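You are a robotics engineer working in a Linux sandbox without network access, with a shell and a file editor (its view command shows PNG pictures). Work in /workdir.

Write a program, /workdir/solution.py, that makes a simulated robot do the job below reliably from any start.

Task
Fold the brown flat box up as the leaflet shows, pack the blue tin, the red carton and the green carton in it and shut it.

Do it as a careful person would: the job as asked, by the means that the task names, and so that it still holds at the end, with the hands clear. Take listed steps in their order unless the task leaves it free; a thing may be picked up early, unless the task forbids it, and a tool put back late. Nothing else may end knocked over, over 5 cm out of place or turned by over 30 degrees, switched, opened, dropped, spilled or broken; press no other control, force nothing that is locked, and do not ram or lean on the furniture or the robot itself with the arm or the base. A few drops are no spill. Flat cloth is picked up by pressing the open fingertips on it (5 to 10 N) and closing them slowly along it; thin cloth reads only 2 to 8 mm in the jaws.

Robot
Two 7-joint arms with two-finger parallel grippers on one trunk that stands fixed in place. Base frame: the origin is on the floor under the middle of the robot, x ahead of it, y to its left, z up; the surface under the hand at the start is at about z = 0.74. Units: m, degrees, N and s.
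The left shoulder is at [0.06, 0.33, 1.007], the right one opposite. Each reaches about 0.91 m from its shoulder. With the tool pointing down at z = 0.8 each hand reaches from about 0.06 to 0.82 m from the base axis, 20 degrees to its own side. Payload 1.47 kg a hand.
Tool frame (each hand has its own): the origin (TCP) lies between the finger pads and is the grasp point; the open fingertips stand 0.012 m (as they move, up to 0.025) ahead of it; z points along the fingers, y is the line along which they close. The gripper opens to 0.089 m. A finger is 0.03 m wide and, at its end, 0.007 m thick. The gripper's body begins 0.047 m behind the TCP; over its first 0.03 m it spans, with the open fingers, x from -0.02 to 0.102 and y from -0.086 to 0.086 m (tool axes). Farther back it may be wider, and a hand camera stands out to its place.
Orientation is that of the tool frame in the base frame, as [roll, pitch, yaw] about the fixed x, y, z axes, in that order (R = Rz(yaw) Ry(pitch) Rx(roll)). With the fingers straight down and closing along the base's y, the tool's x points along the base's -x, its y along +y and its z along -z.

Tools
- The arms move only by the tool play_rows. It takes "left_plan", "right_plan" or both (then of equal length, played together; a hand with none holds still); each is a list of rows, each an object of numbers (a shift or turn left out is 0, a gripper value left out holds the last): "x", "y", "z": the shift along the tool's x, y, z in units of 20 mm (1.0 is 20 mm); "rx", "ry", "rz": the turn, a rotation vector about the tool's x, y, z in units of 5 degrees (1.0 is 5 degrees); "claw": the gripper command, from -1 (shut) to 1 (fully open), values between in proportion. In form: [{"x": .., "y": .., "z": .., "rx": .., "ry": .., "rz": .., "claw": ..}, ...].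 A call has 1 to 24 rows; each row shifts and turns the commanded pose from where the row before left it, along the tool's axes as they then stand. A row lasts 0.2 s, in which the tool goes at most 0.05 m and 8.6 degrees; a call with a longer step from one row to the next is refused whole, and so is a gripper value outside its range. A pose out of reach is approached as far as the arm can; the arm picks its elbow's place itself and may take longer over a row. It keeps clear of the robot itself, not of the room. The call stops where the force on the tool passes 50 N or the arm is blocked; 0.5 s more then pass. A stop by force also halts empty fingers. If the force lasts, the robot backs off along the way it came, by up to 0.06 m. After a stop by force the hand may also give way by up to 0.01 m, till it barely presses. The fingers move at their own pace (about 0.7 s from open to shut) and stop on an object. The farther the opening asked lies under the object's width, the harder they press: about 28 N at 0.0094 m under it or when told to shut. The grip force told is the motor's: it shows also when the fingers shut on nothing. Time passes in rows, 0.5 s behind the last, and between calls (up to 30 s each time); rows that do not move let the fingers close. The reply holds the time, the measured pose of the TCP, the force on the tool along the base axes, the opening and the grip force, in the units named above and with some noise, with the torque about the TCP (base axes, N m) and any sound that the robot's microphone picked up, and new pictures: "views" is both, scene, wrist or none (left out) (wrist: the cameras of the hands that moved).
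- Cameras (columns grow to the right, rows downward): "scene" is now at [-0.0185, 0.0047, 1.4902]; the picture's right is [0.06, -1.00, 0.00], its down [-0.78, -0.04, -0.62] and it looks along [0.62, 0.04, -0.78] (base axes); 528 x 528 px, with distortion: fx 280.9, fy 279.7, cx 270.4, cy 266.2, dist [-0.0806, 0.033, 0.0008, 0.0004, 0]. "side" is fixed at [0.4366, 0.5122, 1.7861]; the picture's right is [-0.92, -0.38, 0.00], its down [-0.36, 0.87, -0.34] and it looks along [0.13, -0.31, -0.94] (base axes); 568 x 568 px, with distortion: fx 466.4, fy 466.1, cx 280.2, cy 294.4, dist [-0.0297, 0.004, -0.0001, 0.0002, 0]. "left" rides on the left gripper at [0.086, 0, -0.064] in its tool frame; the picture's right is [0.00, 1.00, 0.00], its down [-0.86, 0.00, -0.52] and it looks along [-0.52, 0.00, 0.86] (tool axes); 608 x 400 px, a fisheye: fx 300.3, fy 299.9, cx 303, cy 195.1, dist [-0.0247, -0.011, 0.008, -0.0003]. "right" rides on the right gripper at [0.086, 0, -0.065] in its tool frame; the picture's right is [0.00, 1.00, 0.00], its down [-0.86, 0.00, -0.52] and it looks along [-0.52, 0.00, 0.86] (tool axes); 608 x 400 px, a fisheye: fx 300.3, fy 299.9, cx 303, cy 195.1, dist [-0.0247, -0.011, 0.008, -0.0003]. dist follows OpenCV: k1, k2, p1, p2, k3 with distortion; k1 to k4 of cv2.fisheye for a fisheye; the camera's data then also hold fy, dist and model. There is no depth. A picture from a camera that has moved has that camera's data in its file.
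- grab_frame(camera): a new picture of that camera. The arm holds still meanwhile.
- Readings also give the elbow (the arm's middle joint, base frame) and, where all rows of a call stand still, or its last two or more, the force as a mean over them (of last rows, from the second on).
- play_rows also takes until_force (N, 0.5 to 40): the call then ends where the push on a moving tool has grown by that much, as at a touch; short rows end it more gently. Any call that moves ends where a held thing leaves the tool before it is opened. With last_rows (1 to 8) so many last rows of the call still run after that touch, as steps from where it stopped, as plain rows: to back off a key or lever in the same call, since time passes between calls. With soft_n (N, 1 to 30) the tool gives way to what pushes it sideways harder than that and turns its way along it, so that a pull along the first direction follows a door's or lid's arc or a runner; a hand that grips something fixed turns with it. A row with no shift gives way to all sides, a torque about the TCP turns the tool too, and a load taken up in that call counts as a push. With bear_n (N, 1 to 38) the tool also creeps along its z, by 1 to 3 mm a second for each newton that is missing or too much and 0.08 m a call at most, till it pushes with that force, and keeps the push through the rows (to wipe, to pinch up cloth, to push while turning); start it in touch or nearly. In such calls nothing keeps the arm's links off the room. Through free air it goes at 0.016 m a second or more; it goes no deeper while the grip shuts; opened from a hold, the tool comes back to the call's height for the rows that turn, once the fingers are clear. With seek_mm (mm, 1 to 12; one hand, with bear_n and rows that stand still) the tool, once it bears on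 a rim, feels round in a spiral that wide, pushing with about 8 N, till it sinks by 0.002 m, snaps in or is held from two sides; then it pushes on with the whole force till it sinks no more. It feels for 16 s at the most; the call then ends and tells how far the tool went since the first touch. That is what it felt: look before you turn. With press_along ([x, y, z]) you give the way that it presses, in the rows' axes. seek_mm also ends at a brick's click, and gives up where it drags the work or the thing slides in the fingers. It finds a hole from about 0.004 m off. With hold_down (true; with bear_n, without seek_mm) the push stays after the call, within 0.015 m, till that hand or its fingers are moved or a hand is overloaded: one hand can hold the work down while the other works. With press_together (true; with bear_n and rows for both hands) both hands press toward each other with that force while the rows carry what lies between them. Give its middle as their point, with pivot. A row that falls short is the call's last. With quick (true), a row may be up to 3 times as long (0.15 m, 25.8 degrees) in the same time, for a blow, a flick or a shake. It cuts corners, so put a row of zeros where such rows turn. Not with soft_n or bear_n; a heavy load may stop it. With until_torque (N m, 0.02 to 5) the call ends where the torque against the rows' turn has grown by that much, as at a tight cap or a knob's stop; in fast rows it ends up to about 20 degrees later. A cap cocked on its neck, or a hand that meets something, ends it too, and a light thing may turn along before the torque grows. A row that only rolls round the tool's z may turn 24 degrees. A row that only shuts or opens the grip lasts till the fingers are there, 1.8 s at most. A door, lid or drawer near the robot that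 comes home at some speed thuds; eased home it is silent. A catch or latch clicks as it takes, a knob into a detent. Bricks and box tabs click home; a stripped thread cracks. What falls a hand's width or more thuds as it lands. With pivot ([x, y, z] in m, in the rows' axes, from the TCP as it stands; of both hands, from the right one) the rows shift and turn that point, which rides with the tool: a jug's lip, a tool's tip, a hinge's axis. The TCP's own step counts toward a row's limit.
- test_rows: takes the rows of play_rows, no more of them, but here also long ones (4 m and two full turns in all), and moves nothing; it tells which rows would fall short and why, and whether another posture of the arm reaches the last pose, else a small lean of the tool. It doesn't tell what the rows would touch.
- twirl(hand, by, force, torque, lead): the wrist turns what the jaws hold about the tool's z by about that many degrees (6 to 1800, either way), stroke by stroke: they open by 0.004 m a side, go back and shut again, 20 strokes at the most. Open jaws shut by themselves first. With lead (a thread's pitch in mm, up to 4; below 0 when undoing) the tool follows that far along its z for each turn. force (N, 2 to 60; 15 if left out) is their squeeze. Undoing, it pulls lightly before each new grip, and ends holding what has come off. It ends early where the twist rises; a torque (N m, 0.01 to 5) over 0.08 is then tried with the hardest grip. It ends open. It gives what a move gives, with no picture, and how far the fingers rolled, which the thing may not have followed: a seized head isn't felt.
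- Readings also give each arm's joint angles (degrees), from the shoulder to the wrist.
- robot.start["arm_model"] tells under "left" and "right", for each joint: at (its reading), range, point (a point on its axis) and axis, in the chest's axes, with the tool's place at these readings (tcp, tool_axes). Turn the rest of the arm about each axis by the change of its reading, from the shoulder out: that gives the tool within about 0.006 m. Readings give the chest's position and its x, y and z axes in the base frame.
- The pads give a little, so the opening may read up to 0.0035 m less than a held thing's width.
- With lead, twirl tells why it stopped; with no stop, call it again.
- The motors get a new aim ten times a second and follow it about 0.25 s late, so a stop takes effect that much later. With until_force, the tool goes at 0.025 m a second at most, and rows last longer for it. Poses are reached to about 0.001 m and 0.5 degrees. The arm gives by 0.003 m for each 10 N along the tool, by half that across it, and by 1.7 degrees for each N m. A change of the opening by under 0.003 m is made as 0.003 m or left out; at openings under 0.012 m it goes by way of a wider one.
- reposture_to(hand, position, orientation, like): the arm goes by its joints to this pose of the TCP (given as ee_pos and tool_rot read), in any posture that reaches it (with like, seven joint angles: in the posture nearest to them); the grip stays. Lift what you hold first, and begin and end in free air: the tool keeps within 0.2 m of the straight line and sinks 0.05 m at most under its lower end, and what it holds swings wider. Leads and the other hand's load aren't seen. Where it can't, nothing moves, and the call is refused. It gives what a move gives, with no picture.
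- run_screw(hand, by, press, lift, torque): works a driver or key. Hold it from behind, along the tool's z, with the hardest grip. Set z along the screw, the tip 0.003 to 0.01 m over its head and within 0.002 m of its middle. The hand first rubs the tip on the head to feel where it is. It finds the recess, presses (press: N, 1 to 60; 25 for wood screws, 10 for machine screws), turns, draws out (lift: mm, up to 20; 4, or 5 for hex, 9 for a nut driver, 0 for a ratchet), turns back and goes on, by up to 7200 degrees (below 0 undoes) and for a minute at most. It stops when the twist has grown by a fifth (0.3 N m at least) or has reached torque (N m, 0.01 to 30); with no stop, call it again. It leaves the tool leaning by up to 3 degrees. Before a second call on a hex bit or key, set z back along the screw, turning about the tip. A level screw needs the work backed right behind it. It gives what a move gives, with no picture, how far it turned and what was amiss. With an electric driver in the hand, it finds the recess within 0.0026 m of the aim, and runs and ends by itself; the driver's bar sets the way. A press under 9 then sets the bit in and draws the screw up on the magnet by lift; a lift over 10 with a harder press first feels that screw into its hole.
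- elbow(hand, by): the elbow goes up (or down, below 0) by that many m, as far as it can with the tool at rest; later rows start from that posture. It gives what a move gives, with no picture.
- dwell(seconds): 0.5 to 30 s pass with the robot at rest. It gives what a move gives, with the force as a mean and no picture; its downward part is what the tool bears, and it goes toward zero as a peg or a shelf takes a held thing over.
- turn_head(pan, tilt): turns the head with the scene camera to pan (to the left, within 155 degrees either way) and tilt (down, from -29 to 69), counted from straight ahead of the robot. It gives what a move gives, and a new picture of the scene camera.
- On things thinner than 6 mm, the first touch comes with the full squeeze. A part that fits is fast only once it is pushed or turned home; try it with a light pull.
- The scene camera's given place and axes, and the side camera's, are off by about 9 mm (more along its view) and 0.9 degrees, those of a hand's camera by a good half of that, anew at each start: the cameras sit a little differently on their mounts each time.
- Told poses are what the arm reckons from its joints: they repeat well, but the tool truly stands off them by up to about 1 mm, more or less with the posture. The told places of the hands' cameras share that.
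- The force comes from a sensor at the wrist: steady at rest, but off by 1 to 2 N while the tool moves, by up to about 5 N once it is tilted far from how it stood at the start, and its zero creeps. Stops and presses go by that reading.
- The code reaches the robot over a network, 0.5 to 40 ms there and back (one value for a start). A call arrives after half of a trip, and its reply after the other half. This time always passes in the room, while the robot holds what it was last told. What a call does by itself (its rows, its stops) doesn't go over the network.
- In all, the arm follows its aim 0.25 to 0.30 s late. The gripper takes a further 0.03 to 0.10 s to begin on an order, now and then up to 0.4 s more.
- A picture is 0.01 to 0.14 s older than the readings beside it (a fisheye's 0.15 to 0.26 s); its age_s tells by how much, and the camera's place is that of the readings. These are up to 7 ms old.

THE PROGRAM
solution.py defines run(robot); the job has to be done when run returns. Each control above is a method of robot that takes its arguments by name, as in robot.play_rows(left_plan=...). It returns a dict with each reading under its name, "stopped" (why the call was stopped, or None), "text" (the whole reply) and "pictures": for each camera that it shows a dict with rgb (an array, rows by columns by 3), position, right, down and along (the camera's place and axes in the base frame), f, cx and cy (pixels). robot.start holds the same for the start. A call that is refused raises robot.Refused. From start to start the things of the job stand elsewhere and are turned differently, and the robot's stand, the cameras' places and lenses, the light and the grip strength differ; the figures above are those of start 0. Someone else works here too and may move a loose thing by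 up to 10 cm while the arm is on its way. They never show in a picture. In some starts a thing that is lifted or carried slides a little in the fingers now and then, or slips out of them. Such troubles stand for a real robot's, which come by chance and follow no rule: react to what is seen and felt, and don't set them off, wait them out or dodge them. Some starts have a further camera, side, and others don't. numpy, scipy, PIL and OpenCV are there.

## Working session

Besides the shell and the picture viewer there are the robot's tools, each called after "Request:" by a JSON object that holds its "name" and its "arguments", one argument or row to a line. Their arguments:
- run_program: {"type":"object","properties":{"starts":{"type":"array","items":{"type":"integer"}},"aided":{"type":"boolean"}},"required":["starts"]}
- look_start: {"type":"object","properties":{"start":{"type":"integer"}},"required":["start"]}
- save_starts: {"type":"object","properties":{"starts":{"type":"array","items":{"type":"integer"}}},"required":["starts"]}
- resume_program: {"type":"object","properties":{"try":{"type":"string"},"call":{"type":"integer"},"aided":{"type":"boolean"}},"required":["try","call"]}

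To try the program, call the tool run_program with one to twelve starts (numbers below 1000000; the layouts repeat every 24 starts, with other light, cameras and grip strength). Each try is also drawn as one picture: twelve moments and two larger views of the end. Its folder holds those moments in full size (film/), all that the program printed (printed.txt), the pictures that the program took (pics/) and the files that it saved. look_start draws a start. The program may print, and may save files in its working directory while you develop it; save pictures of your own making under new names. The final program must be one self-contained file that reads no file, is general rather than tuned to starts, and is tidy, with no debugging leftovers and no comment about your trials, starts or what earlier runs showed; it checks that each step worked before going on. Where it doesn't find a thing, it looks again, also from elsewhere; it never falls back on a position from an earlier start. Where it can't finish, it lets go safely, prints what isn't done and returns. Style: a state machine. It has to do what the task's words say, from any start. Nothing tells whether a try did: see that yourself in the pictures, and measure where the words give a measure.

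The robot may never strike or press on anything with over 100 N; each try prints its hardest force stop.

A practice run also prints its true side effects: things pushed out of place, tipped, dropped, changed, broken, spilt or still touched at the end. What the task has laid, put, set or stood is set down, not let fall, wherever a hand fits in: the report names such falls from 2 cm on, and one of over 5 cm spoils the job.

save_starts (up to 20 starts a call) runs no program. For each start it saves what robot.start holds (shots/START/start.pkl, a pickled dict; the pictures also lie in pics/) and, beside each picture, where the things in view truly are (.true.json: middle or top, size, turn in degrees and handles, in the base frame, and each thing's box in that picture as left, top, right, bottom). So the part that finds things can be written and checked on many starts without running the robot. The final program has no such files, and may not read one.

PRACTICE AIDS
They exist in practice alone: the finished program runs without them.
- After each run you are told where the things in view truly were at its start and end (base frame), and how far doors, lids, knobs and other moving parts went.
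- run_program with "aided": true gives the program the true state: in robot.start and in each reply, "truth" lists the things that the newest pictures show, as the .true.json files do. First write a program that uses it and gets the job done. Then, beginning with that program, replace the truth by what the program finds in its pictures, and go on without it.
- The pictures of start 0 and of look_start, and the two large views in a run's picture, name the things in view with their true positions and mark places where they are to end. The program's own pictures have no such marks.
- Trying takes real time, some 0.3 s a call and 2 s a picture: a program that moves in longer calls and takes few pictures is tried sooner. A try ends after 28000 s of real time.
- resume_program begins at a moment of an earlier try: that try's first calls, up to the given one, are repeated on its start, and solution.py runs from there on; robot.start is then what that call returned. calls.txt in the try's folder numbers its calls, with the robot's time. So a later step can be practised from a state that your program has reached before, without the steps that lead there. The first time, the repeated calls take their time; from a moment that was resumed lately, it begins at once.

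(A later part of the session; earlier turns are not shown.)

```bash
cd /workdir && ./LL 044_start6 19 | cut -c1-260 | head -60; cat LL
```

```text
## /workdir/runs/044_start6
== 19 pack the blue tin call 237 try 0 real 1580
238 releas/travel t524 R[-0.3 -1.1 21.8] F[0.2 0.1 0.2] | box[-1. 0.7 -0.1]
239 move/travel t530 R[-155.4 -219.7 97.3] F[0.7 0.1 -0.5] w72.0 |
240 move/travel t531 R[-169.4 -240. 96.5] F[0.3 -0.1 0. ] w72.0 |
GOODS blue tin [ 255.7 -134.9 -88.2] [ 0.7 -0.9 0.8]
243 move/pick t533 R[-172.1 -241.4 73.6] F[0.5 0.1 0.5] w72.0 |
244 feel/pick t538 R[-171.4 -240.5 6.2] F[0.9 -0.2 1.8] w72.4 TOUCH |
245 move/pick t539 R[-173. -241. 17.4] F[0.6 0. 0. ] w72.0 |
246 move/grip t541 R[-172.9 -240.9 14.7] F[0.2 -0.8 3.4] w56.0 g16 |
247 move/travel t546 L[28.9 225. 167.1] F[0.3 0.6 0.1] w88.8 r[-172.8 -240.7 14.7] F[0.5 -0.5 3.9] w56.0 g16 |
LOOK 10 146/0.55 x 438>437.8(+1.1) y 99>100.3(+1.0) yaw -2>-2.2(+0.2) BW 10>9.1(+2.2) LID 10>12.5(-2.3)
250 move/travel t549 R[-66.6 -68.5 70.9] F[-0. 1. 0.1] w49.2 STOP stopped in row 11 (right hand): the held thing left the tool; | box[-1. -1.1 -0.4]
!! Trouble in 'pack the blue tin': stopped in row 11 (right hand): the held thing left the tool; 
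253 move/grip t552 R[-66.1 -69. 73.2] F[0.6 0.2 0.1] w60.0 |
LOOK 11 385/0.54 x 435>437.3(+0.7) y 99>100.3(+0.9) yaw -3>-2.6(-0.0) BW 9>3.1(-3.9) LID 13>17.3(+2.7)
== 19 pack the blue tin call 273 try 1 real 1682
274 move/travel t590 R[-170.2 -242.8 97.3] F[0.7 -0.4 0.4] w72.0 | box[-0.5 -1. -0.1]
GOODS blue tin None None
277 move/travel t597 R[-87.4 -450.1 307.4] F[0.6 -0.2 0.4] w72.0 |
GOODS blue tin [350.4 -15.1 34.2] [16.4 0.9 -8.8]
281 move/travel t602 R[-81.9 -118.6 97.5] F[0.5 -0.2 0.6] w72.0 |
GOODS blue tin None None
284 move/travel t606 R[-87.7 -449.7 307.2] F[0.5 0. 0.2] w72.0 |
GOODS blue tin [350.4 -15.4 34.5] [16.4 0.6 -8.5]
!! Trouble in 'pack the blue tin': the blue tin is not found
LOOK 16 394/0.55 x 436>437.0(+0.4) y 99>100.4(+1.1) yaw -3>-2.6(-0.0) BW 3>2.4(-4.6) LID 17>18.0(+3.4)
== 19 pack the blue tin call 309 try 2 real 1760
310 move/travel t642 R[-82.2 -119.3 96. ] F[0.5 -0.2 0.6] w72.0 | box[-0.4 -1. 0.1]
GOODS blue tin None None
313 move/travel t646 R[-87.4 -450.3 306.3] F[0.3 -0.2 0.2] w72.0 |
GOODS blue tin [350.4 -15.2 34. ] [16.4 0.8 -9. ]
317 move/travel t651 R[-81.7 -119.3 96.2] F[0.1 -0.2 0.4] w72.0 |
GOODS blue tin None None
320 move/travel t656 R[-87.5 -450.2 305.9] F[0.8 0. 0. ] w72.0 |
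GOODS blue tin [350.4 -15.3 34.5] [16.4 0.7 -8.5]
!! Trouble in 'pack the blue tin': the blue tin is not found
END {'NS': 89, 'FS': 89, 'FFE': 90, 'FBE': 94, 'FW': 90, 'WT': 82, 'BW': 8, 'LID': 15, 'NFE': 90, 'NBE': 92, 'NW': 95, 'FL': 65, 'IW': 97, 'FWG': 91} real 1797
#!/bin/bash
# LL run first-step [last-step]: brief log of those steps
./L $1 | awk -v a="$2" -v b="${3:-99}" '/^## /{print;f=0} /^== /{f=($2>=a&&$2<=b)} f' | grep -vE 'wait/views|views/|stand_|togeth|let_go' | sed -E 's/the commanded pose is now the measured one//; s/\(the readings are from after the stop\)//; s/ +/ /g' | cut -c1-${W:-190}
```

View /workdir/runs/044_start6/film.png

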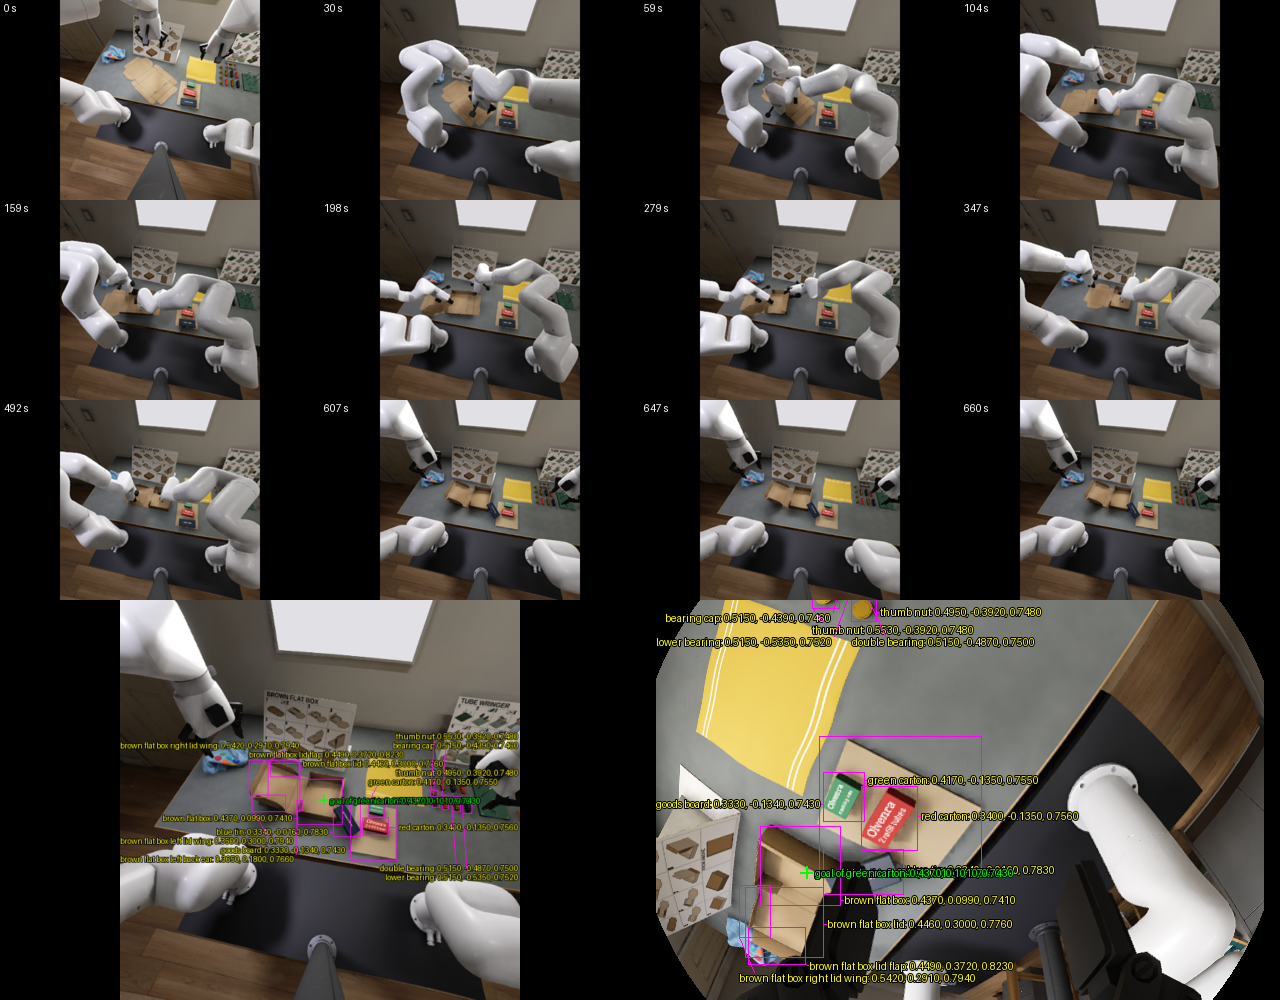

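```bash
cd /workdir && cat src/a_base.py src/b_motion.py src/c_box.py
```

```text
"""Folds a flat mailer box, packs three goods in it and shuts it.

Lengths are in mm, angles in degrees and forces in N. Poses are 4 x 4 matrices.
The box's own frame has its origin on the table under the middle of the floor
panel, y toward the lid and x toward the side that lies far from the robot.
"""
from contextlib import suppress
from itertools import zip_longest

import cv2
import numpy as np
from scipy.spatial.transform import Rotation

X, Y, Z = np.eye(3)


# ---------------------------------------------------------------- geometry

def sin(angle):
    return np.sin(np.radians(angle))


def cos(angle):
    return np.cos(np.radians(angle))


def wrap(angle):
    return (angle + 180) % 360 - 180


def heading(vector):
    return np.degrees(np.arctan2(vector[1], vector[0]))


def level(angle):
    """The level unit vector with that heading."""
    return np.array([cos(angle), sin(angle), 0.0 * angle])


def frame(axes=np.eye(3), origin=(0, 0, 0)):
    pose = np.eye(4)
    pose[:3, :3], pose[:3, 3] = axes, origin
    return pose


def shift(*vector):
    return frame(origin=np.ravel(vector))


def turn(axis, angle, about=(0, 0, 0)):
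    axes = Rotation.from_rotvec(np.radians(angle) * np.asarray(axis, float)).as_matrix()
    return frame(axes, about - axes @ about)


def carry(pose, points):
    return np.asarray(points, float) @ pose[:3, :3].T + pose[:3, 3]


def difference(start, end):
    """The shift and the rotation vector from one pose to another, in the first one's axes."""
    step = np.linalg.inv(start) @ end
    return step[:3, 3], np.degrees(Rotation.from_matrix(step[:3, :3]).as_rotvec())


def pointing(camera, lean=0, toward=0):
    """A hand that points down, its camera on one heading and its body leaning toward another."""
    down = frame(np.column_stack([level(camera), level(camera - 90), -Z]))
    return turn(level(toward + 90), lean) @ down


def lengthwise(yaw):
    """A hand that points down on a long thing, its camera at the end that is easier to reach."""
    return pointing(wrap(2 * (yaw - 25)) / 2 + 25)


def tip_ahead(opening):
    """How far the fingertips stand ahead of the TCP."""
    return np.sqrt(55 ** 2 - (opening / 2 - 9) ** 2) - 29.9


TIP = tip_ahead(0)
FINGER = 15           # half a finger's width
OPEN = 89
WRIST = 247           # from the TCP back to the wrist
WRIST_OFFSET = 76     # and from there across to the forearm's end


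def place(point, attitude, spot=(0, 0, TIP)):
    """The pose with that attitude which brings a spot of the hand to a point."""
    axes = attitude[:3, :3]
    return frame(axes, np.asarray(point, float) - axes @ spot)


def foremost(attitude, direction):
    """The spot of the shut fingertips that meets first what lies in that direction."""
    across = np.clip(3 * np.asarray(direction) @ attitude[:3, :2], -1, 1)
    return (FINGER * across[0], 6.5 * across[1], TIP)


def aligned(x, z):
    return frame(np.column_stack([x, np.cross(z, x), z]))


# ------------------------------------------------------------------ motion

class Trouble(Exception):
    """A step did not go as it should."""


class LostHold(Trouble):
    """What was between the fingers has left them."""


def check(fact, trouble):
    if not fact:
        raise Trouble(trouble)


def coax(move, *arguments, **options):
    """Takes a move up again where card that springs about in the fingers has stopped it."""
    for _ in range(3):
        with suppress(Trouble):
            return move(*arguments, **options)


class Hand:
    """One arm: its readings, the pose that it was last sent to, and its moves."""

    def __init__(self, body, side):
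        self.body, self.side = body, side
        self.outward = 1 if side == "left" else -1
        chest = np.array(body.reading["chest position"])
        self.shoulder = 1000 * (chest + body.reading["arm_model"][side]["point"][0])
        self.aim = self.pose
        self.pressing = False
        self.drawn = np.zeros(3)      # how far the hand has drawn back while it presses

    def read(self, name):
        return self.body.reading[f"{self.side}_{name}"]

    @property
    def pose(self):
        axes = Rotation.from_euler("xyz", self.read("tool_rot"), degrees=True).as_matrix()
        return frame(axes, 1000 * np.array(self.read("ee_pos")))

    @property
    def force(self):
        return np.array(self.read("contact_force"))

    @property
    def opening(self):
        return 1000 * self.read("grip_width")

    @property
    def holds(self):
        return self.read("gripper_force") > 5 and self.opening > 1

    @property
    def height(self):
        """How far the fingertips are above the table."""
        return carry(self.pose, (0, 0, tip_ahead(self.opening)))[2] - TABLE

    def rows(self, path, step=45, spin=8.4, openings=()):
        """Rows through the poses. The jaws set out for each opening as its pose is reached."""
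        rows, last = [], self.aim
        for goal, opening in zip_longest(path, openings):
            move, twist = difference(last, goal)
            count = int(np.ceil(max(np.linalg.norm(move) / step, np.linalg.norm(twist) / spin, 1)))
            back = Rotation.from_rotvec(-np.radians(twist) / count).as_matrix()
            for _ in range(count):
                values = np.r_[move / count / 20, twist / count / 5]
                rows.append(dict(zip(("x", "y", "z", "rx", "ry", "rz"), values.tolist())))
                move = back @ move
            if opening is not None:
                rows[-1]["claw"] = float(np.clip(2 * opening / OPEN - 1, -1, 1))
            last = goal
        return rows

    def arrive(self, goal):
        """Makes sure that the hand is at its goal, as far as it doesn't give way to a load."""
        move, twist = difference(self.pose, goal)
        slack = np.linalg.norm(self.force)
        there = np.linalg.norm(move) < 8 + slack and np.linalg.norm(twist) < 3 + slack / 5
        self.aim = goal if there else self.pose
        check(there, f"the {self.side} hand fell short of a pose")

    def move(self, path, step=45, spin=8.4, openings=()):
        """Goes through the poses, by at most a step and a spin a row."""
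        self.body.play({self: self.rows(path, step, spin, openings)})
        self.arrive(path[-1])

    def feel(self, goal, force, step=3):
        """Goes toward a goal till it meets a force. True if it did."""
        if self.body.play({self: self.rows([goal], step)}, until_force=force):
            return True
        self.arrive(goal)
        return False

    def weigh(self, seconds=1):
        """The mean force on the hand while it rests for a while."""
        self.body.wait(seconds)
        return self.force

    def grip(self, opening):
        self.move([self.aim], openings=[opening])

    def press(self, force, drag=(0, 0, 0)):
        """Bears down on what the hand touches, and goes on doing so while the other one works.

        The load bends the arm outward, so the hand draws back till it drags only as asked.
        """
        self.drawn, draw = np.zeros(3), -0.15 * force * level(self.bearing(self.pose))
        for _ in range(4):
            self.drawn += draw
            path = [shift(part * draw) @ self.aim for part in (0.25, 0.5, 0.75, 1)]
            self.body.play({self: self.rows(path)}, bear_n=force, hold_down=True,
                           press_along=(-Z @ self.pose[:3, :3]).tolist())
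            draw = 0.4 * (self.force + drag) * (1, 1, 0)
            if np.linalg.norm(draw) < 1:
                break
        self.pressing = True

    def release(self):
        if self.pressing:
            self.aim = self.pose
            path = [shift(z * Z - self.drawn) @ self.aim for z in (18, 35)]
            self.body.play({self: self.rows(path, 6)})
            self.aim = self.pose

    def bearing(self, pose):
        """The heading of the wrist from the shoulder."""
        return heading(carry(pose, (0, 0, -WRIST)) - self.shoulder)

    def split(self, pose):
        """A pose's lean as a rotation vector, its camera's heading, and that from the arm's."""
        tilt = np.cross(-Z, pose[:3, 2])
        tilt *= np.arctan2(np.linalg.norm(tilt), -pose[2, 2]) / max(np.linalg.norm(tilt), 1e-9)
        camera = heading(Rotation.from_rotvec(-tilt).apply(pose[:3, 0]))
        return tilt, camera, wrap(camera - self.bearing(pose))

    def way(self, start, goal):
        """Poses from one to another that turn the wrist the way in which it doesn't wind up."""
        (tilt0, camera0, wrist0), (tilt1, camera1, wrist1) = self.split(start), self.split(goal)
        joint = self.read("joint angles")[6] * self.outward
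        if abs(joint) > 100:
            wrist0 = joint + wrap(wrist0 - joint)
        roll = wrist1 - wrist0 + wrap(camera1 - camera0 - wrist1 + wrist0)
        count = int(np.ceil(max(np.linalg.norm(goal[:3, 3] - start[:3, 3]) / 42, 1,
                                np.hypot(roll, np.degrees(np.linalg.norm(tilt1 - tilt0))) / 7.8)))
        path = []
        for part in np.arange(1, count + 1) / count:
            lean = Rotation.from_rotvec(tilt0 + part * (tilt1 - tilt0)).as_matrix()
            path.append(frame(lean @ pointing(camera0 + part * roll)[:3, :3],
                              start[:3, 3] + part * (goal[:3, 3] - start[:3, 3])))
        return path

    def travel(self, goal, height, opening=None):
        """Up to a height above the table, across, and down to the goal."""
        self.release()
        start, over = (shift(0, 0, max(0, TABLE + height - pose[2, 3])) @ pose
                       for pose in (self.aim, goal))
        self.move([start, *self.way(start, over), goal], openings=[None, opening])


class Body:
    """The robot: its two hands, its latest readings and what it has heard."""

    def __init__(self, robot):
        self.robot = robot
        self.reading = dict(robot.start)
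        self.hands = self.left, self.right = Hand(self, "left"), Hand(self, "right")
        self.clicks = 0

    def call(self, name, **arguments):
        try:
            reply = getattr(self.robot, name)(**arguments)
        except self.robot.Refused as refusal:
            raise Trouble(f"{name} was refused: {refusal}") from None
        self.reading.update(reply)
        self.clicks += sum(line.count("click") for line in reply["text"].splitlines()
                           if line.startswith("heard"))
        if reply["stopped"]:
            for hand in self.hands:
                hand.aim = hand.pose
        return reply

    def play(self, plans, **options):
        """Plays rows for one hand or both. True if the force that was waited for ended them."""
        count = max(map(len, plans.values()))
        for hand in plans:
            hand.pressing = False
        for first in range(0, count, 24):
            part = {f"{hand.side}_plan": (rows + [{}] * count)[first:min(first + 24, count)]
                    for hand, rows in plans.items()}
            stopped = self.call("play_rows", **part, **options)["stopped"]
            if stopped and "held thing" in stopped:
                raise LostHold(stopped)
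            if stopped:
                check("as was asked" in stopped, stopped)
                return True
        return False

    def together(self, goals, opening=None):
        """Takes both hands through free air to their goals at once."""
        self.play({hand: hand.rows(hand.way(hand.aim, goal), openings=[opening])
                   for hand, goal in goals.items()})
        for hand, goal in goals.items():
            hand.arrive(goal)

    def wait(self, seconds):
        self.call("dwell", seconds=seconds)

    def views(self, *cameras):
        self.wait(0.5)
        return [View(camera, self.call("grab_frame", camera=camera)["pictures"][camera])
                for camera in cameras]


# ----------------------------------------------------------------- the box

TABLE = 740.0         # the height of its top
CARD = 3.0            # thickness
WALL = 48.0           # a wall's height, from hinge to edge
HINGE_X, HINGE_Y = 101.5, 81.6
EAR_Y, WING_X = 78.2, 97.2
TOP_Y, INNER_Y, INNER_END = -129.5, -136.4, -183.5
LID_Y, FLAP_Y, FLAP_END = 129.7, 282.7, 322.7
NEAR, FAR, FRONT, BACK = -1, 1, -1, 1
SIDE = {NEAR: "near", FAR: "far"}
END = {FRONT: "front", BACK: "back"}
GOODS = {             # length, width and height; place in the box
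    "blue tin": ((124, 56, 19), (0, 36.5)),
    "red carton": ((96, 46, 20), (-36, -30)),
    "green carton": ((62, 42, 18), (53, -30)),
}


def mirrored(half):
    return half + [(-x, y) for x, y in half[::-1]]


def list_panels():
    """Each panel's parent, a point on its hinge, the hinge's axis and its outline when flat."""
    panels = {
        "floor": (None, (0, 0), X, mirrored([(HINGE_X, -HINGE_Y), (HINGE_X, HINGE_Y)])),
        "front wall": ("floor", (0, -HINGE_Y), -X, mirrored([(102, TOP_Y), (102, -HINGE_Y)])),
        "wall top": ("front wall", (0, TOP_Y), -X, mirrored([(97.5, INNER_Y), (97.5, TOP_Y)])),
        "inner wall": ("wall top", (0, INNER_Y), -X, mirrored(
            [(41, INNER_END), (42, INNER_END - 2), (73, INNER_END - 2), (74, INNER_END),
             (97, INNER_END), (97, INNER_Y)])),
        "back wall": ("floor", (0, HINGE_Y), X, mirrored([(101.5, HINGE_Y), (101.5, LID_Y)])),
        "lid": ("back wall", (0, LID_Y), X, mirrored([(WING_X, LID_Y), (WING_X, FLAP_Y)])),
        "flap": ("lid", (0, FLAP_Y), X, mirrored([(92, FLAP_Y), (81, FLAP_END)])),
    }
    for s, side in SIDE.items():
        def sided(outline):
            return [(s * x, y) for x, y in outline][::s]
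        rim = HINGE_X + WALL
        panels[f"{side} side"] = ("floor", (s * HINGE_X, 0), -s * Y, sided(
            [(HINGE_X, -EAR_Y), (rim, -EAR_Y), (rim, EAR_Y), (HINGE_X, EAR_Y)]))
        for e, reach in ((FRONT, 137), (BACK, 132)):
            ear = [(103.5, EAR_Y), (148, EAR_Y), (148, reach - 19), (138, reach), (103.5, reach)]
            panels[f"{side} {END[e]} ear"] = (f"{side} side", (0, e * EAR_Y), e * X,
                                              sided([(x, e * y) for x, y in ear][::e]))
        panels[f"{side} wing"] = ("lid", (s * WING_X, 0), -s * Y, sided(
            [(WING_X, 135), (108, 139), (119, 148), (129, 162), (137.2, 179), (137.2, 261),
             (WING_X, 275)]))
    return panels


PANELS = list_panels()


def folding(name, angles):
    """The pose that takes a panel from the flat blank to where these folds put it."""
    parent, point, axis, _ = PANELS[name]
    if parent is None:
        return np.eye(4)
    return folding(parent, angles) @ turn(axis, angles.get(name, 0), (*point, CARD / 2))


def standing(box):
    """The frame of a box: a dict of its x, y and yaw, and of its folds by their panels' names."""
    return shift(box["x"], box["y"], TABLE) @ turn(Z, box["yaw"])


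def list_rim():
    """Points along all panels' outlines: their panels, places and outlines' directions."""
    rim = []
    for number, (_, _, _, outline) in enumerate(PANELS.values()):
        corners = np.array([(*corner, CARD / 2) for corner in outline])
        for start, end in zip(corners, np.roll(corners, -1, axis=0)):
            length = np.linalg.norm(end - start)
            for part in np.linspace(0, 1, int(length / 7) + 1, endpoint=False):
                along = (end - start) / length
                rim.append((number, start + part * (end - start), along * (part > 0)))
    return [np.array(column) for column in zip(*rim)]


RIM_PANEL, RIM, RIM_ALONG = list_rim()


def folded(box, panels, points):
    """Where points of the flat blank, each on the panel with that number, are on a box."""
    poses = standing(box) @ np.array([folding(name, box) for name in PANELS])
    return np.einsum("nij,...nj->...ni", poses[panels, :3, :3], points) + poses[panels, :3, 3]
```

```bash
cd /workdir && cat src/d_sight.py src/e_site.py src/g_run.py; cat dev/debug.py
```

```text
# ------------------------------------------------------------------- sight

ROUGH = {"x": 30, "y": 30, "yaw": 5}      # how far the head camera may be wrong about the box


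class View:
    """A picture, and the camera that took it."""

    def __init__(self, camera, picture):
        self.camera, self.lens = camera, picture
        self.pose = frame(np.column_stack([picture[axis] for axis in ("right", "down", "along")]),
                          1000 * np.array(picture["position"]))
        self.colour = cv2.GaussianBlur(picture["rgb"].astype(np.float32), (0, 0), 0.8)
        self.light = self.colour.mean(axis=2)
        brown = self.colour[..., 0] - self.colour[..., 2]
        self.warmth = brown / (3 * self.light + 15)
        self.tan = brown / (self.light + np.percentile(self.light, 70)) / 1.5     # alike in shade

    def project(self, points, mount):
        """The pixels of some points, with the camera shifted and turned on its mount."""
        pose = self.pose @ frame(Rotation.from_rotvec(np.radians(mount[3:])).as_matrix(), mount[:3])
        x, y, z = np.moveaxis(carry(np.linalg.inv(pose), points), -1, 0)
        lens, k = self.lens, self.lens["dist"]
        if lens["model"] == "fisheye":
            radius = np.hypot(x, y) + 1e-9
            angle = np.minimum(np.arctan2(radius, z), 1.5)
            scale = angle * np.polyval([*k[3::-1], 1], angle ** 2) / radius
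            u, v = x * scale, y * scale
        else:
            a, b = np.clip([x, y] / np.maximum(z, 1), -2, 2)
            square = a * a + b * b
            scale = np.polyval([k[4], k[1], k[0], 1], square)
            u = a * scale + 2 * k[2] * a * b + k[3] * (square + 2 * a * a)
            v = b * scale + 2 * k[3] * a * b + k[2] * (square + 2 * b * b)
        return np.stack([lens["cx"] + lens["f"] * u, lens["cy"] + lens["fy"] * v], axis=-1)


def sample(image, pixels):
    """An image's values at a grid of pixels; zero outside it."""
    return cv2.remap(image, pixels.astype(np.float32), None, cv2.INTER_LINEAR)


class Sight:
    """Finds the box in pictures by the edges of its card against things of a cooler colour."""

    def __init__(self):
        self.mounts = {camera: np.zeros(6) for camera in ("left", "right", "scene")}

    def silhouette(self, view, box):
        """The rim's points that are seen against the background, their pixels and normals."""
        layers = RIM + np.array([-1, 0, 1])[:, None, None] * Z * CARD / 2
        pixels = view.project(folded(box, RIM_PANEL, np.r_[layers, [RIM + RIM_ALONG]]),
                              self.mounts[view.camera])
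        covered = np.zeros(view.light.shape, np.uint8)
        for number in range(len(PANELS)):
            for outline in pixels[:3, RIM_PANEL == number]:
                cv2.fillPoly(covered, [np.int32(16 * outline)], 1, shift=4)
        along = pixels[3] - pixels[1]
        length = np.linalg.norm(along, axis=1, keepdims=True)
        size = np.array(covered.shape[::-1])
        found = []
        for side in (-1, 1):
            normal = side * along[:, ::-1] * (1, -1) / np.maximum(length, 1e-6)
            outer = np.argmax((pixels[:3] * normal).sum(axis=2), axis=0), np.arange(len(RIM))
            edge = pixels[outer]
            beside = sample(covered, edge[:, None] + normal[:, None] * np.c_[[2.5, 5, 8]])
            keep = ((length[:, 0] > 0.1) & ~beside.any(axis=1)
                    & (edge > 8).all(axis=1) & (edge < size - 8).all(axis=1))
            found.append((RIM_PANEL[keep], layers[outer][keep], edge[keep], normal[keep]))
        return [np.concatenate(column) for column in zip(*found)]

    def match(self, view, box, reach):
        """The edges in the picture that lie within some pixels of the box's silhouette.

        Also gives the panels of all the silhouette's points that nothing black hides.
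        """
        panels, points, pixels, normals = self.silhouette(view, box)
        offsets = np.arange(-reach - 3, reach + 3.1, 0.5)
        line = pixels[:, None] + normals[:, None] * offsets[:, None]
        if not len(line):
            return panels, points, pixels, normals, panels
        tan, light = sample(view.tan, line), sample(view.light, line)
        middle = offsets[4:-4]
        lit = np.minimum(light[:, :-8], light[:, 8:]) > 0.4 * np.percentile(light[:, 0], 60)
        drop = (tan[:, 1:-7] - tan[:, 7:-1]) * lit
        best = np.argmax((drop * np.exp(-0.5 * (middle / reach) ** 2))[:, 1:-1], axis=1) + 1
        before, peak, after = (drop[np.arange(len(best)), best + step] for step in (-1, 0, 1))
        offset = middle[best] + (before - after) / np.minimum(before - 2 * peak + after, -1e-6) / 4
        keep = (peak > 0.025) & (peak >= before) & (peak >= after) & (np.minimum(before, after) > 0)
        return (panels[keep], points[keep], (pixels + normals * offset[:, None])[keep],
                normals[keep], panels[lit[:, len(middle) // 2]])

    def misses(self, view, box, matched):
        """By how many pixels the silhouette passes the edges that were matched to it."""
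        panels, points, pixels, normals, _ = matched
        seen = view.project(folded(box, panels, points), self.mounts[view.camera])
        return ((seen - pixels) * normals).sum(axis=1)

    def solve(self, views, matches, box, guess, doubts, scale, cameras=()):
        """Adjusts the doubted figures of the box, and some cameras' mounts, to matched edges."""
        names = list(doubts)
        expected = np.r_[[guess[name] for name in names], np.zeros(6 * len(cameras))]
        spread = np.r_[list(doubts.values()), np.tile([6, 6, 6, 0.6, 0.6, 0.6], len(cameras))]

        def misses(values):
            box.update(zip(names, values))
            self.mounts.update(zip(cameras, values[len(names):].reshape(-1, 6)))
            return np.concatenate([self.misses(view, box, matched)
                                   for view, matched in zip(views, matches)])

        values = np.concatenate([[box[name] for name in names], *map(self.mounts.get, cameras)])
        start = misses(values)
        slope = np.column_stack([misses(values + step) - start
                                 for step in 0.01 * np.diag(spread)]) / 0.01
        step, rest = np.zeros(len(values)), (expected - values) / spread
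        for width in (4 * scale, 2 * scale, scale, scale):
            weighted = slope.T / (1 + ((start + slope @ step) / width) ** 2) / (1 + scale) ** 2
            stiffness = weighted @ slope + np.eye(len(values))
            step = np.linalg.solve(stiffness, rest - weighted @ start)
        misses(values + step * spread)

    def fit(self, views, guess, doubts, reaches=(24, 16, 10, 6, 4, 3)):
        """The box, near a guess, that suits the pictures best."""
        box = dict(guess)
        for reach in reaches:
            matches = [self.match(view, box, reach) for view in views]
            self.solve(views, matches, box, guess, doubts, reach / 5)
        return box

    def locate(self, views, guess, doubts):
        """As fit, but each fold that is in much doubt is first tried over its whole range."""
        def merit(box):
            hits, share = self.support(views, box, reach=6)
            return hits - 0.5 * (hits / share - hits) if hits else -np.inf

        box = self.fit(views, guess, {name: doubts[name] for name in ("x", "y", "yaw")})
        for name in [name for name in doubts if name in PANELS and doubts[name] > 10]:
            angles = np.arange(0, min(guess[name] + 3 * doubts[name], 130), 5.0)
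            box = max((dict(box, **{name: angle}) for angle in angles), key=merit)
        return self.fit(views, box, doubts, (16, 10, 6, 4, 3))

    def support(self, views, box, names=PANELS, reach=3):
        """How many points of these panels' silhouettes lie on edges, and what share that is."""
        numbers = [list(PANELS).index(name) for name in names]
        hits = total = 0
        for view in views:
            matched = self.match(view, box, reach)
            close = abs(self.misses(view, box, matched)) < 0.7 * reach
            hits += np.isin(matched[0][close], numbers).sum()
            total += np.isin(matched[4], numbers).sum()
        return hits, hits / max(total, 1)

    def calibrate(self, views, guess):
        """Finds how the cameras sit on their mounts, from several views of the flat blank."""
        cameras = sorted({view.camera for view in views})
        matches = [self.match(view, self.fit([view], guess, ROUGH, (36, 24, 16, 10, 6)), 5)
                   for view in views]
        box = dict(guess)
        for reach in (6, 4, 3):
            self.solve(views, matches, box, guess, ROUGH, reach / 5, cameras)
            matches = [self.match(view, box, reach) for view in views]
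        return box

    def from_above(self, view, image, height, middle, size, pitch):
        """An image laid out on a square of a level plane, and the places of its pixels."""
        steps = np.arange(-size / 2, size / 2, pitch)
        places = np.dstack(np.meshgrid(middle[0] + steps, middle[1] + steps, height, indexing="ij"))
        return sample(image, view.project(places, self.mounts[view.camera])), places

    def search(self, view, box, yaws, radius):
        """The box, looked for as far around as that: by its shape in warm colours, then by edges."""
        pitch, half = 6, 65
        middle = np.array([box["x"], box["y"]])
        warmth, places = self.from_above(view, cv2.blur(view.warmth, (3, 3)), TABLE, middle,
                                         2 * (radius + half * pitch), pitch)
        table = np.percentile(warmth[np.linalg.norm(places[..., :2] - (550, 100), axis=2) < 350], 25)
        card = np.float32((warmth > table + 0.022) & (warmth < table + 0.2))
        eye, found = view.pose[:3, 3], []
        for yaw in yaws:
            rays = folded(dict(box, yaw=yaw), RIM_PANEL, RIM) - eye
            cast = (eye + rays * (TABLE - eye[2]) / rays[:, 2:])[:, :2] - middle
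            shape = np.zeros((2 * half + 1,) * 2, np.float32)
            for number in range(len(PANELS)):
                outline = cast[RIM_PANEL == number, ::-1] / pitch + half
                cv2.fillPoly(shape, [np.int32(16 * outline)], 1, shift=4)
            ring = cv2.dilate(shape, np.ones((9, 9))) - shape
            scores = cv2.matchTemplate(card, shape / shape.sum() - ring / ring.sum(), cv2.TM_CCORR)
            _, score, _, (column, row) = cv2.minMaxLoc(scores)
            x, y, _ = places[row + half, column + half]
            found.append((score, dict(box, x=x, y=y, yaw=yaw)))
        found.sort(key=lambda candidate: -candidate[0])
        boxes = [self.fit([view], guess, ROUGH, (8, 5, 3)) for _, guess in found[:10]]
        return max(boxes, key=lambda box: self.support([view], box)[0])

    def find_goods(self, view, name, near, radius):
        """The middle and the heading of one of the goods, by its colour and its size, or None."""
        (length, width, height), _ = GOODS[name]
        red, green, blue = np.moveaxis(np.log(view.colour + 4), -1, 0)
        tint = {"red carton": red - np.maximum(green, blue) - 0.2,
                "green carton": green - np.maximum(red, blue),
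                "blue tin": blue - red + 0.25}[name]
        pitch = radius / 200
        layers = [self.from_above(view, tint, TABLE + 4 + z, near, 2 * radius, pitch)
                  for z in (0, height)]
        lettering = np.ones((int(4 / pitch) * 2 + 1,) * 2)
        solid = np.minimum(*[cv2.morphologyEx(layer, cv2.MORPH_CLOSE, lettering)
                             for layer, _ in layers])
        places, found = np.float32(layers[0][1][..., :2]), []
        for least in np.arange(0.04, 0.8, 0.025):
            for outline in cv2.findContours(np.uint8(solid > least), cv2.RETR_LIST,
                                            cv2.CHAIN_APPROX_SIMPLE)[0]:
                points = places[outline[:, 0, 1], outline[:, 0, 0]]
                middle, sides, angle = cv2.minAreaRect(points)
                misfit = np.array([max(sides) / length, min(sides) / width,
                                   cv2.contourArea(points, True) / (np.prod(sides) + 1)]) - 1
                if abs(misfit).max() < 0.22:
                    found.append((1 / (0.05 + np.linalg.norm(misfit)), np.array(middle),
                                  angle + 90 * (sides[0] < sides[1])))
        if not found:
            return None
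        merits, middles, angles = map(np.array, zip(*found))
        alike = np.linalg.norm(middles[:, None] - middles, axis=2) < 10
        weights = alike[np.argmax(alike @ merits)] * merits ** 2
        return weights @ middles / weights.sum(), heading(level(2 * angles)[:2] @ weights) / 2


# ------------------------------------------------------- room on the table

def patch(*rectangles):
    """Points 20 mm apart at most that fill some rectangles (x from, x to, y from, y to)."""
    return [(x, y, 0) for x0, x1, y0, y1 in rectangles
            for x in np.linspace(x0, x1, (x1 - x0) // 20 + 2)
            for y in np.linspace(y0, y1, (y1 - y0) // 20 + 2)]


def stances(*hands):
    """Poses of a hand, each from its fingertips' place, its lean and that lean's heading."""
    return np.array([place(point, pointing(0, lean, toward)) for point, lean, toward in hands])


# What a stage of the work needs: some distance from the robot, free room for the card and the
# hands, the table under some points, and the most cramped and stretched poses of each arm in reach.
FOLDING = {
    "nearest": 340,
    "free": patch((-135, 140, 130, 325), (-150, 175, -140, 200), (175, 190, -100, 100),
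                  (-100, 100, -185, -140), (-15, 70, -225, -185)),
    "borne": [(-70, -80, 0), (-60, 80, 0), (0, -195, 0)],
    "left": stances(((-134, 116, 20), 38, 98), ((-55, -76, 56), 25, 90), ((165, -25, 70), 0, 0),
                    ((140, 116, 60), 16, 72)),
    "right": stances(((-30, -170, 90), 50, -90), ((-30, -130, 20), 30, 90), ((140, -116, 60), 16, -72)),
}
LIDDING = {
    "nearest": 404,
    "free": patch((-135, 140, -115, 325), (-20, 20, 325, 470)),
    "borne": [(-110, -85, 0), (-110, 85, 0), (-10, 330, 0)],
    "left": stances(((-125, 220, 120), 35, 100), ((-130, 205, 35), 0, 0), ((125, 240, 150), 30, 80)),
    "right": stances(((0, -90, 48), 35, -90), ((0, 39, 100), 0, 0), ((53, -28, 100), 0, 0)),
}
REACH = {"left": (185, 605), "right": (290, 615)}     # from the shoulder to the forearm's end


def laid(sites, points):
    """Where points in the box's frame are with the box at each site (rows of x, y and yaw)."""
    (x, y, yaw), (u, v, w) = sites.T[..., None], np.transpose(points)
    return np.dstack(np.broadcast_arrays(x + u * cos(yaw) - v * sin(yaw),
                                         y + u * sin(yaw) + v * cos(yaw), TABLE + w))


class Room:
    """What lies and stands round the blank, from the head camera's picture of the table."""

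    PITCH = 4

    def __init__(self, sight, view, box, shoulders):
        self.shoulders = shoulders
        self.goods = {name: sight.find_goods(view, name, (450, -50), 400) for name in GOODS}
        tones, places = sight.from_above(view, np.dstack([np.log(view.light + 10), 4 * view.warmth]),
                                         TABLE, (500, 100), 1600, self.PITCH)
        self.corner = places[0, 0, :2]
        edges = np.linalg.norm(np.dstack(np.gradient(tones, axis=(0, 1))), axis=2) > 0.068

        blank, rim = np.zeros(edges.shape, np.uint8), self.cells(folded(box, RIM_PANEL, RIM))
        for number in range(len(PANELS)):
            cv2.fillPoly(blank, [rim[RIM_PANEL == number, ::-1]], 1)
        seen, eye = cv2.dilate(blank, np.ones((7, 7))) == 0, view.pose[:3, 3]
        for shoulder in shoulders.values():
            hidden = eye + (shoulder - eye) * (TABLE - eye[2]) / (shoulder[2] - eye[2])
            seen &= np.linalg.norm(places - hidden, axis=2) > 230

        ahead = seen & (abs(places[..., 1]) < 350)
        lines = (cv2.dilate(np.uint8(edges), np.ones((3, 1))) & ahead).sum(axis=1)
        x = places[:, 0, 0]
        rims = x[(x < box["x"] - 60) & (lines > 0.85 * ahead.sum(axis=1))]
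        self.brink = max(rims - 2 * self.PITCH, default=box["x"] - 150)
        edges &= seen & (places[..., 0] > self.brink + 4 * self.PITCH)
        self.clearance = self.PITCH * cv2.distanceTransform(np.uint8(~edges), cv2.DIST_L2, 5)

    def cells(self, points):
        return np.int32(np.round((points[..., :2] - self.corner) / self.PITCH))

    def crowding(self, sites, points, margin):
        """How badly, at each site, these points come within a margin of other things."""
        rows, columns = np.moveaxis(self.cells(laid(sites, points)), -1, 0)
        short = np.clip(1 - self.clearance[rows, columns] / margin, 0, 1) ** 2
        return 30 * short.max(axis=1) + short.sum(axis=1)

    def site(self, box, needs):
        """The best place for the box that it can be slid to from where it is."""
        here = np.array([box["x"], box["y"], box["yaw"]])
        sites = np.mgrid[needs["nearest"]:620:8, 0:320:10, -30:31:3].reshape(3, -1).T
        cost = abs(sites - here) @ (0.004, 0.004, 0.02)
        cost += (np.clip(self.brink - laid(sites, needs["borne"])[..., 0], 0, None) ** 2).sum(1) / 25
        for side, (least, most) in REACH.items():
            wrists = [laid(sites, needs[side][:, :3] @ (0, 0, back - WRIST, 1)) for back in (0, 1)]
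            arm = wrists[0] - self.shoulders[side]
            along = (arm * (wrists[1] - wrists[0])).sum(axis=2)
            reach = np.hypot(along, np.sqrt((arm ** 2).sum(axis=2) - along ** 2) - WRIST_OFFSET)
            cost += ((reach - np.clip(reach, least, most)) ** 2).sum(axis=1) / 100
        sites, cost = sites[cost < cost.min() + 60], cost[cost < cost.min() + 60]
        cost += self.crowding(sites, needs["free"], 28)
        card = carry(np.linalg.inv(standing(box)), folded(box, RIM_PANEL, RIM))[::4]
        for part in (0.25, 0.5, 0.75):
            cost += self.crowding(here + part * (sites - here), card, 8) / 3
        return dict(zip(("x", "y", "yaw"), map(float, sites[np.argmin(cost)])))


# ------------------------------------------------------- the state machine

# Each state of the work: what it is for, its step with its arguments, and the panels it turns.
STEPS = [
    ("find the flat box", Job.find_blank, [], []),
    ("fold the near side", Job.fold_side, [NEAR], ["near side"]),
    ("slide the blank into free room", Job.slide, [FOLDING], ["near side"]),
    ("fold the far side", Job.fold_side, [FAR], ["far side"]),
    ("fold the far back ear", Job.fold_ear, [FAR, BACK], ["far side"]),
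    ("fold the near back ear", Job.fold_ear, [NEAR, BACK], ["near side"]),
    ("fold the far front ear", Job.fold_ear, [FAR, FRONT], ["far side"]),
    ("fold the near front ear", Job.fold_ear, [NEAR, FRONT], ["near side"]),
    ("raise the front wall", Job.raise_front, [], ["front wall"]),
    ("bend the inner wall", Job.bend_inner_wall, [], ["front wall", "inner wall"]),
    ("roll the front wall over", Job.roll_over, [], ["front wall", "inner wall"]),
    ("slide the tray", Job.slide, [LIDDING], []),
    ("raise the back wall", Job.raise_back, [], ["back wall", "lid"]),
    ("bend the near wing", Job.bend_wing, [NEAR], ["back wall", "lid", "near wing"]),
    ("bend the far wing", Job.bend_wing, [FAR], ["back wall", "lid", "far wing"]),
    ("fold the flap", Job.bend_flap, [], ["back wall", "lid", "flap"]),
    ("fold the far wing", Job.flatten_wing, [FAR], ["back wall", "lid", "far wing"]),
    ("fold the near wing", Job.flatten_wing, [NEAR], ["back wall", "lid", "near wing"]),
    ("raise the lid", Job.raise_lid, [], ["back wall", "lid"]),
    ("pack the blue tin", Job.pack, ["blue tin"], ["back wall", "lid"]),
    ("pack the red carton", Job.pack, ["blue tin", "red carton"], ["back wall", "lid"]),
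    ("pack the green carton", Job.pack, list(GOODS), ["back wall", "lid"]),
    ("shut the lid", Job.shut, [], ["back wall", "lid"]),
]
TRIES = 4


def run(robot):
    job, step, state = Job(robot), 0, "work"
    while state != "end":
        name, action, arguments, panels = STEPS[step]
        try:
            if state == "work":
                action(job, *arguments)
                step, job.attempt = step + 1, 0
                state = "work" if step < len(STEPS) else "end"
            elif state == "let go":
                job.let_go()
                state = "look again" if job.room else "work"
            elif state == "look again":
                job.find_again(panels)
                state = "work"
        except Trouble as trouble:
            print(f"Trouble in '{name}': {trouble}")
            job.attempt += 1
            state = "let go" if job.attempt < TRIES else "end"
    job.let_go()
    for name, *_ in STEPS[step:]:
        print(f"Not done: {name}")


# ---- development only
import time, sys, pickle, zlib, base64, traceback, builtins
np.set_printoptions(precision=1, suppress=True, linewidth=220)
_T0=time.time(); _LOG=None
def log(*a):
    global _LOG
    _LOG=_LOG or open('log.txt','w'); _LOG.write(' '.join(str(x) for x in a)+'\n'); _LOG.flush()
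def print(*a):
    if not a[0].startswith('Not done'): log('!!',*a); builtins.print(*a)
NAMES={'left side':'near side','right side':'far side','left front ear':'near front ear','right front ear':'far front ear','left back ear':'near back ear','right back ear':'far back ear','front wall':'front wall','wall top':'wall top','inner wall':'inner wall','back wall':'back wall','lid':'lid','left lid wing':'near wing','right lid wing':'far wing','lid flap':'flap'}
SHORT=dict(zip(NAMES.values(),'NS FS NFE FFE NBE FBE FW WT IW BW LID NW FWG FL'.split()))
class D: T={}; ang={}; shown={}; n=0; job=None; box=None; looks=[]; last=np.zeros(3); step=''
def true_box():
    T=D.T; P=[];Q=[]
    for k,p in (('left side',(-101.5,0)),('right side',(101.5,0)),('front wall',(0,-81.6)),('back wall',(0,81.6))):
        if 'brown flat box '+k in T: P.append(p); Q.append(np.array(T['brown flat box '+k]['pivot'][:2])*1000)
    b=T['brown flat box']; P.append((0,0)); Q.append(np.array(b['centre'][:2])*1000)
    P=np.array(P,float);Q=np.array(Q); p=P-P.mean(0); q=Q-Q.mean(0)
    yaw=np.degrees(np.arctan2((p[:,0]*q[:,1]-p[:,1]*q[:,0]).sum(),(p*q).sum())) if len(P)>2 else b['yaw']
    x,y=Q.mean(0)-turn(Z,yaw)[:2,:2]@P.mean(0); return dict(x=x,y=y,yaw=yaw)
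def note_truth(r):
    if 'truth' not in r: return ''
    D.T={t['name']:t for t in r['truth']}; out=''
    if 'brown flat box' in D.T: D.box=true_box()
    for k,v in NAMES.items():
        if 'brown flat box '+k in D.T: D.ang[v]=D.T['brown flat box '+k]['now']
    if D.box and 'brown flat box lid' in D.T and 'brown flat box back wall' not in D.T:
        p,c=(carry(np.linalg.inv(standing(D.box)),1000*np.array(D.T['brown flat box lid'][k])) for k in('pivot','centre'))
        D.ang['back wall']=heading((c-p)[1:])-D.ang['lid']
    for v,a in D.ang.items():
        if abs(a-D.shown.get(v,0))>1.4: D.shown[v]=a; out+=f" {SHORT[v]}={a:.0f}"
    if 'brown flat box' in D.T and D.job.box:
        d=np.linalg.inv(standing(D.job.box))@standing(D.box); e=np.r_[d[:2,3],heading(d[:,0])]; b=D.T['brown flat box']
        if abs(e-D.last).max()>1.2: D.last=e; out+=f" box{e}"
        out+=(f" tilt{b['tilt']}" if b['tilt'] else '')
    return out
_call=Body.call
def _logged(self,name,**a):
    r=_call(self,name,**a); D.n+=1
    open('joints.txt','a').write(f"{D.n} {' '.join(str(q) for h in('left','right') for q in [*self.reading[h+'_joint angles'],self.reading[h+'_grip_width']])}\n")
    f=sys._getframe(1); names=[]
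    while f: names.append(f.f_code.co_name); f=f.f_back
    names=[n for n in names if n not in('play','call','_logged','_step','run','<lambda>','_look','<listcomp>')]
    s=f"{D.n} {names[0][:6]}/{names[1][:8]} t{self.reading['time']:.0f}"
    if name=='grab_frame': s+=' pic '+a['camera']
    else:
        I=np.linalg.inv(standing(D.job.box)) if D.job.box else shift(0,0,-740)
        for h in (self.left,self.right):
            F=I[:3,:3]@h.force
            if h.side+'_plan' in a or np.linalg.norm(F)>2.5 and not h.pressing or name=='dwell' and a['seconds']>1:
                s+=f" {h.side[0].upper() if h.side+'_plan' in a else h.side[0]}{carry(I@h.pose,(0,0,tip_ahead(h.opening)))} F{F}"+(f" w{h.opening:.1f}" if h.opening>.8 else '')+(f" g{h.read('gripper_force'):.0f}" if h.opening>30 and h.read('gripper_force')>1 else '')
                q=np.array(h.read('joint angles'))
                if abs(q[[0,2,4,6]]).max()>168 or q[3]>174 or q[3]<50: s+=f" q{q.round().astype(int)}"
    extra=[l for l in r['text'].split('\n') if l and not l.startswith(('stops so far','time','left_','right_','chest','head ','stopped','left joints','right joints')) and name not in('grab_frame','turn_head')]
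    log(' '.join(s.split()).replace('[ ','['),('TOUCH' if 'as was asked' in r['stopped'] else 'STOP '+r['stopped']) if r.get('stopped') else '',extra or '','|'+note_truth(r))
    return r
Body.call=_logged
def keep(**k):
    k['views']=[(v.camera,dict(v.lens,rgb=cv2.imencode('.png',v.lens['rgb'])[1])) for v in k['views']]
    D.looks.append(dict(k,n=D.n,step=D.step,mounts=dict(D.job.sight.mounts),true=dict(D.ang,**(D.box or {})),T=D.T)); pickle.dump(D.looks,open('looks.pkl','wb'))
_locate=Sight.locate
def _loc(self,views,guess,doubts):
    box=_locate(self,views,guess,doubts); keep(views=views,guess=dict(guess),doubts=doubts,box=dict(box)); true=dict(D.ang,**(D.box or {})); h,sh=self.support(views,box)
    log(f'LOOK {len(D.looks)-1} {h}/{sh:.2f}',*[f"{SHORT.get(k,k)} {guess[k]:.0f}>{box[k]:.1f}"+(f"({box[k]-true[k]:+.1f})" if k in true else '') for k in doubts]); return box
Sight.locate=_loc
_cal=Sight.calibrate
def _c(self,views,guess):
    box=_cal(self,views,guess); keep(views=views,guess=guess,box=dict(box),doubts=None)
    log('CAL',*[f"{k} {box[k]:.1f}"+(f"({box[k]-D.box[k]:+.1f})" if D.box else '') for k in ROUGH],[round(float(self.support([v],box)[1]),2) for v in views]); return box
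Sight.calibrate=_c
_fg=Sight.find_goods
def _f(self,view,name,near,radius):
    g=_fg(self,view,name,near,radius); t=D.T.get(name)
    if D.job.room: keep(views=[view],name=name,near=near,radius=radius,doubts=None)
    log('GOODS',name,g and np.r_[g[0],g[1]],g and t and np.r_[g[0]-1000*np.array(t['centre'][:2]),wrap(2*(g[1]-t['yaw']))/2]); return g
Sight.find_goods=_f
_site=Room.site
def _s(self,box,needs): p=_site(self,box,needs); log('SITE',p,'brink',self.brink); return p
Room.site=_s
RESUME=None; UNTIL=99; SAVED={}
_ji=Job.__init__
def _j(self,robot):
    D.job=self
    if RESUME:
        st=pickle.loads(zlib.decompress(base64.b64decode(RESUME))); robot.start={**st['reading'],**robot.start}
    _ji(self,robot)
    if RESUME:
        self.box,self.sight.mounts,self.source,D.n,D.ang,D.box=st['box'],st['mounts'],st['source'],st['n'],st['ang'],st['tbox']; D.shown=dict(D.ang)
        self.room=Room.__new__(Room); self.room.__dict__.update(st['room']); D.first=st['i']
        for h,(aim,p) in zip(self.body.hands,st['hands']): h.aim,h.pressing=aim,p
    note_truth(robot.start)
Job.__init__=_j
class Enough(BaseException): pass
def _wrap(i,name,action):
    def _step(job,*a):
        if i<getattr(D,'first',0): return
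        D.first=0
        if i>UNTIL: raise Enough
        D.step=name; log(f'== {i} {name} call {D.n} try {job.attempt} real {time.time()-_T0:.0f}')
        if job.room and not job.attempt:
            SAVED[i]=dict(i=i,n=D.n,box=dict(job.box),mounts=dict(job.sight.mounts),source=job.source,room=dict(job.room.__dict__,clearance=np.uint8(np.minimum(job.room.clearance,255)),goods=dict(job.room.goods)),hands=[(h.aim,h.pressing) for h in job.body.hands],ang=dict(D.ang),tbox=D.box,reading={k:v for k,v in job.body.reading.items() if k not in('pictures','truth')})
            open('states.pkl','wb').write(zlib.compress(pickle.dumps(SAVED)))
        action(job,*a)
    return _step
STEPS=[(s[0],_wrap(i,s[0],s[1]),*s[2:]) for i,s in enumerate(STEPS)]
_run=run
def run(robot):
    try: _run(robot)
    except Enough: pass
    except Exception: log('!! CRASH',traceback.format_exc())
    log('END',{SHORT[k]:round(v) for k,v in D.ang.items()},'real',round(time.time()-_T0))
```

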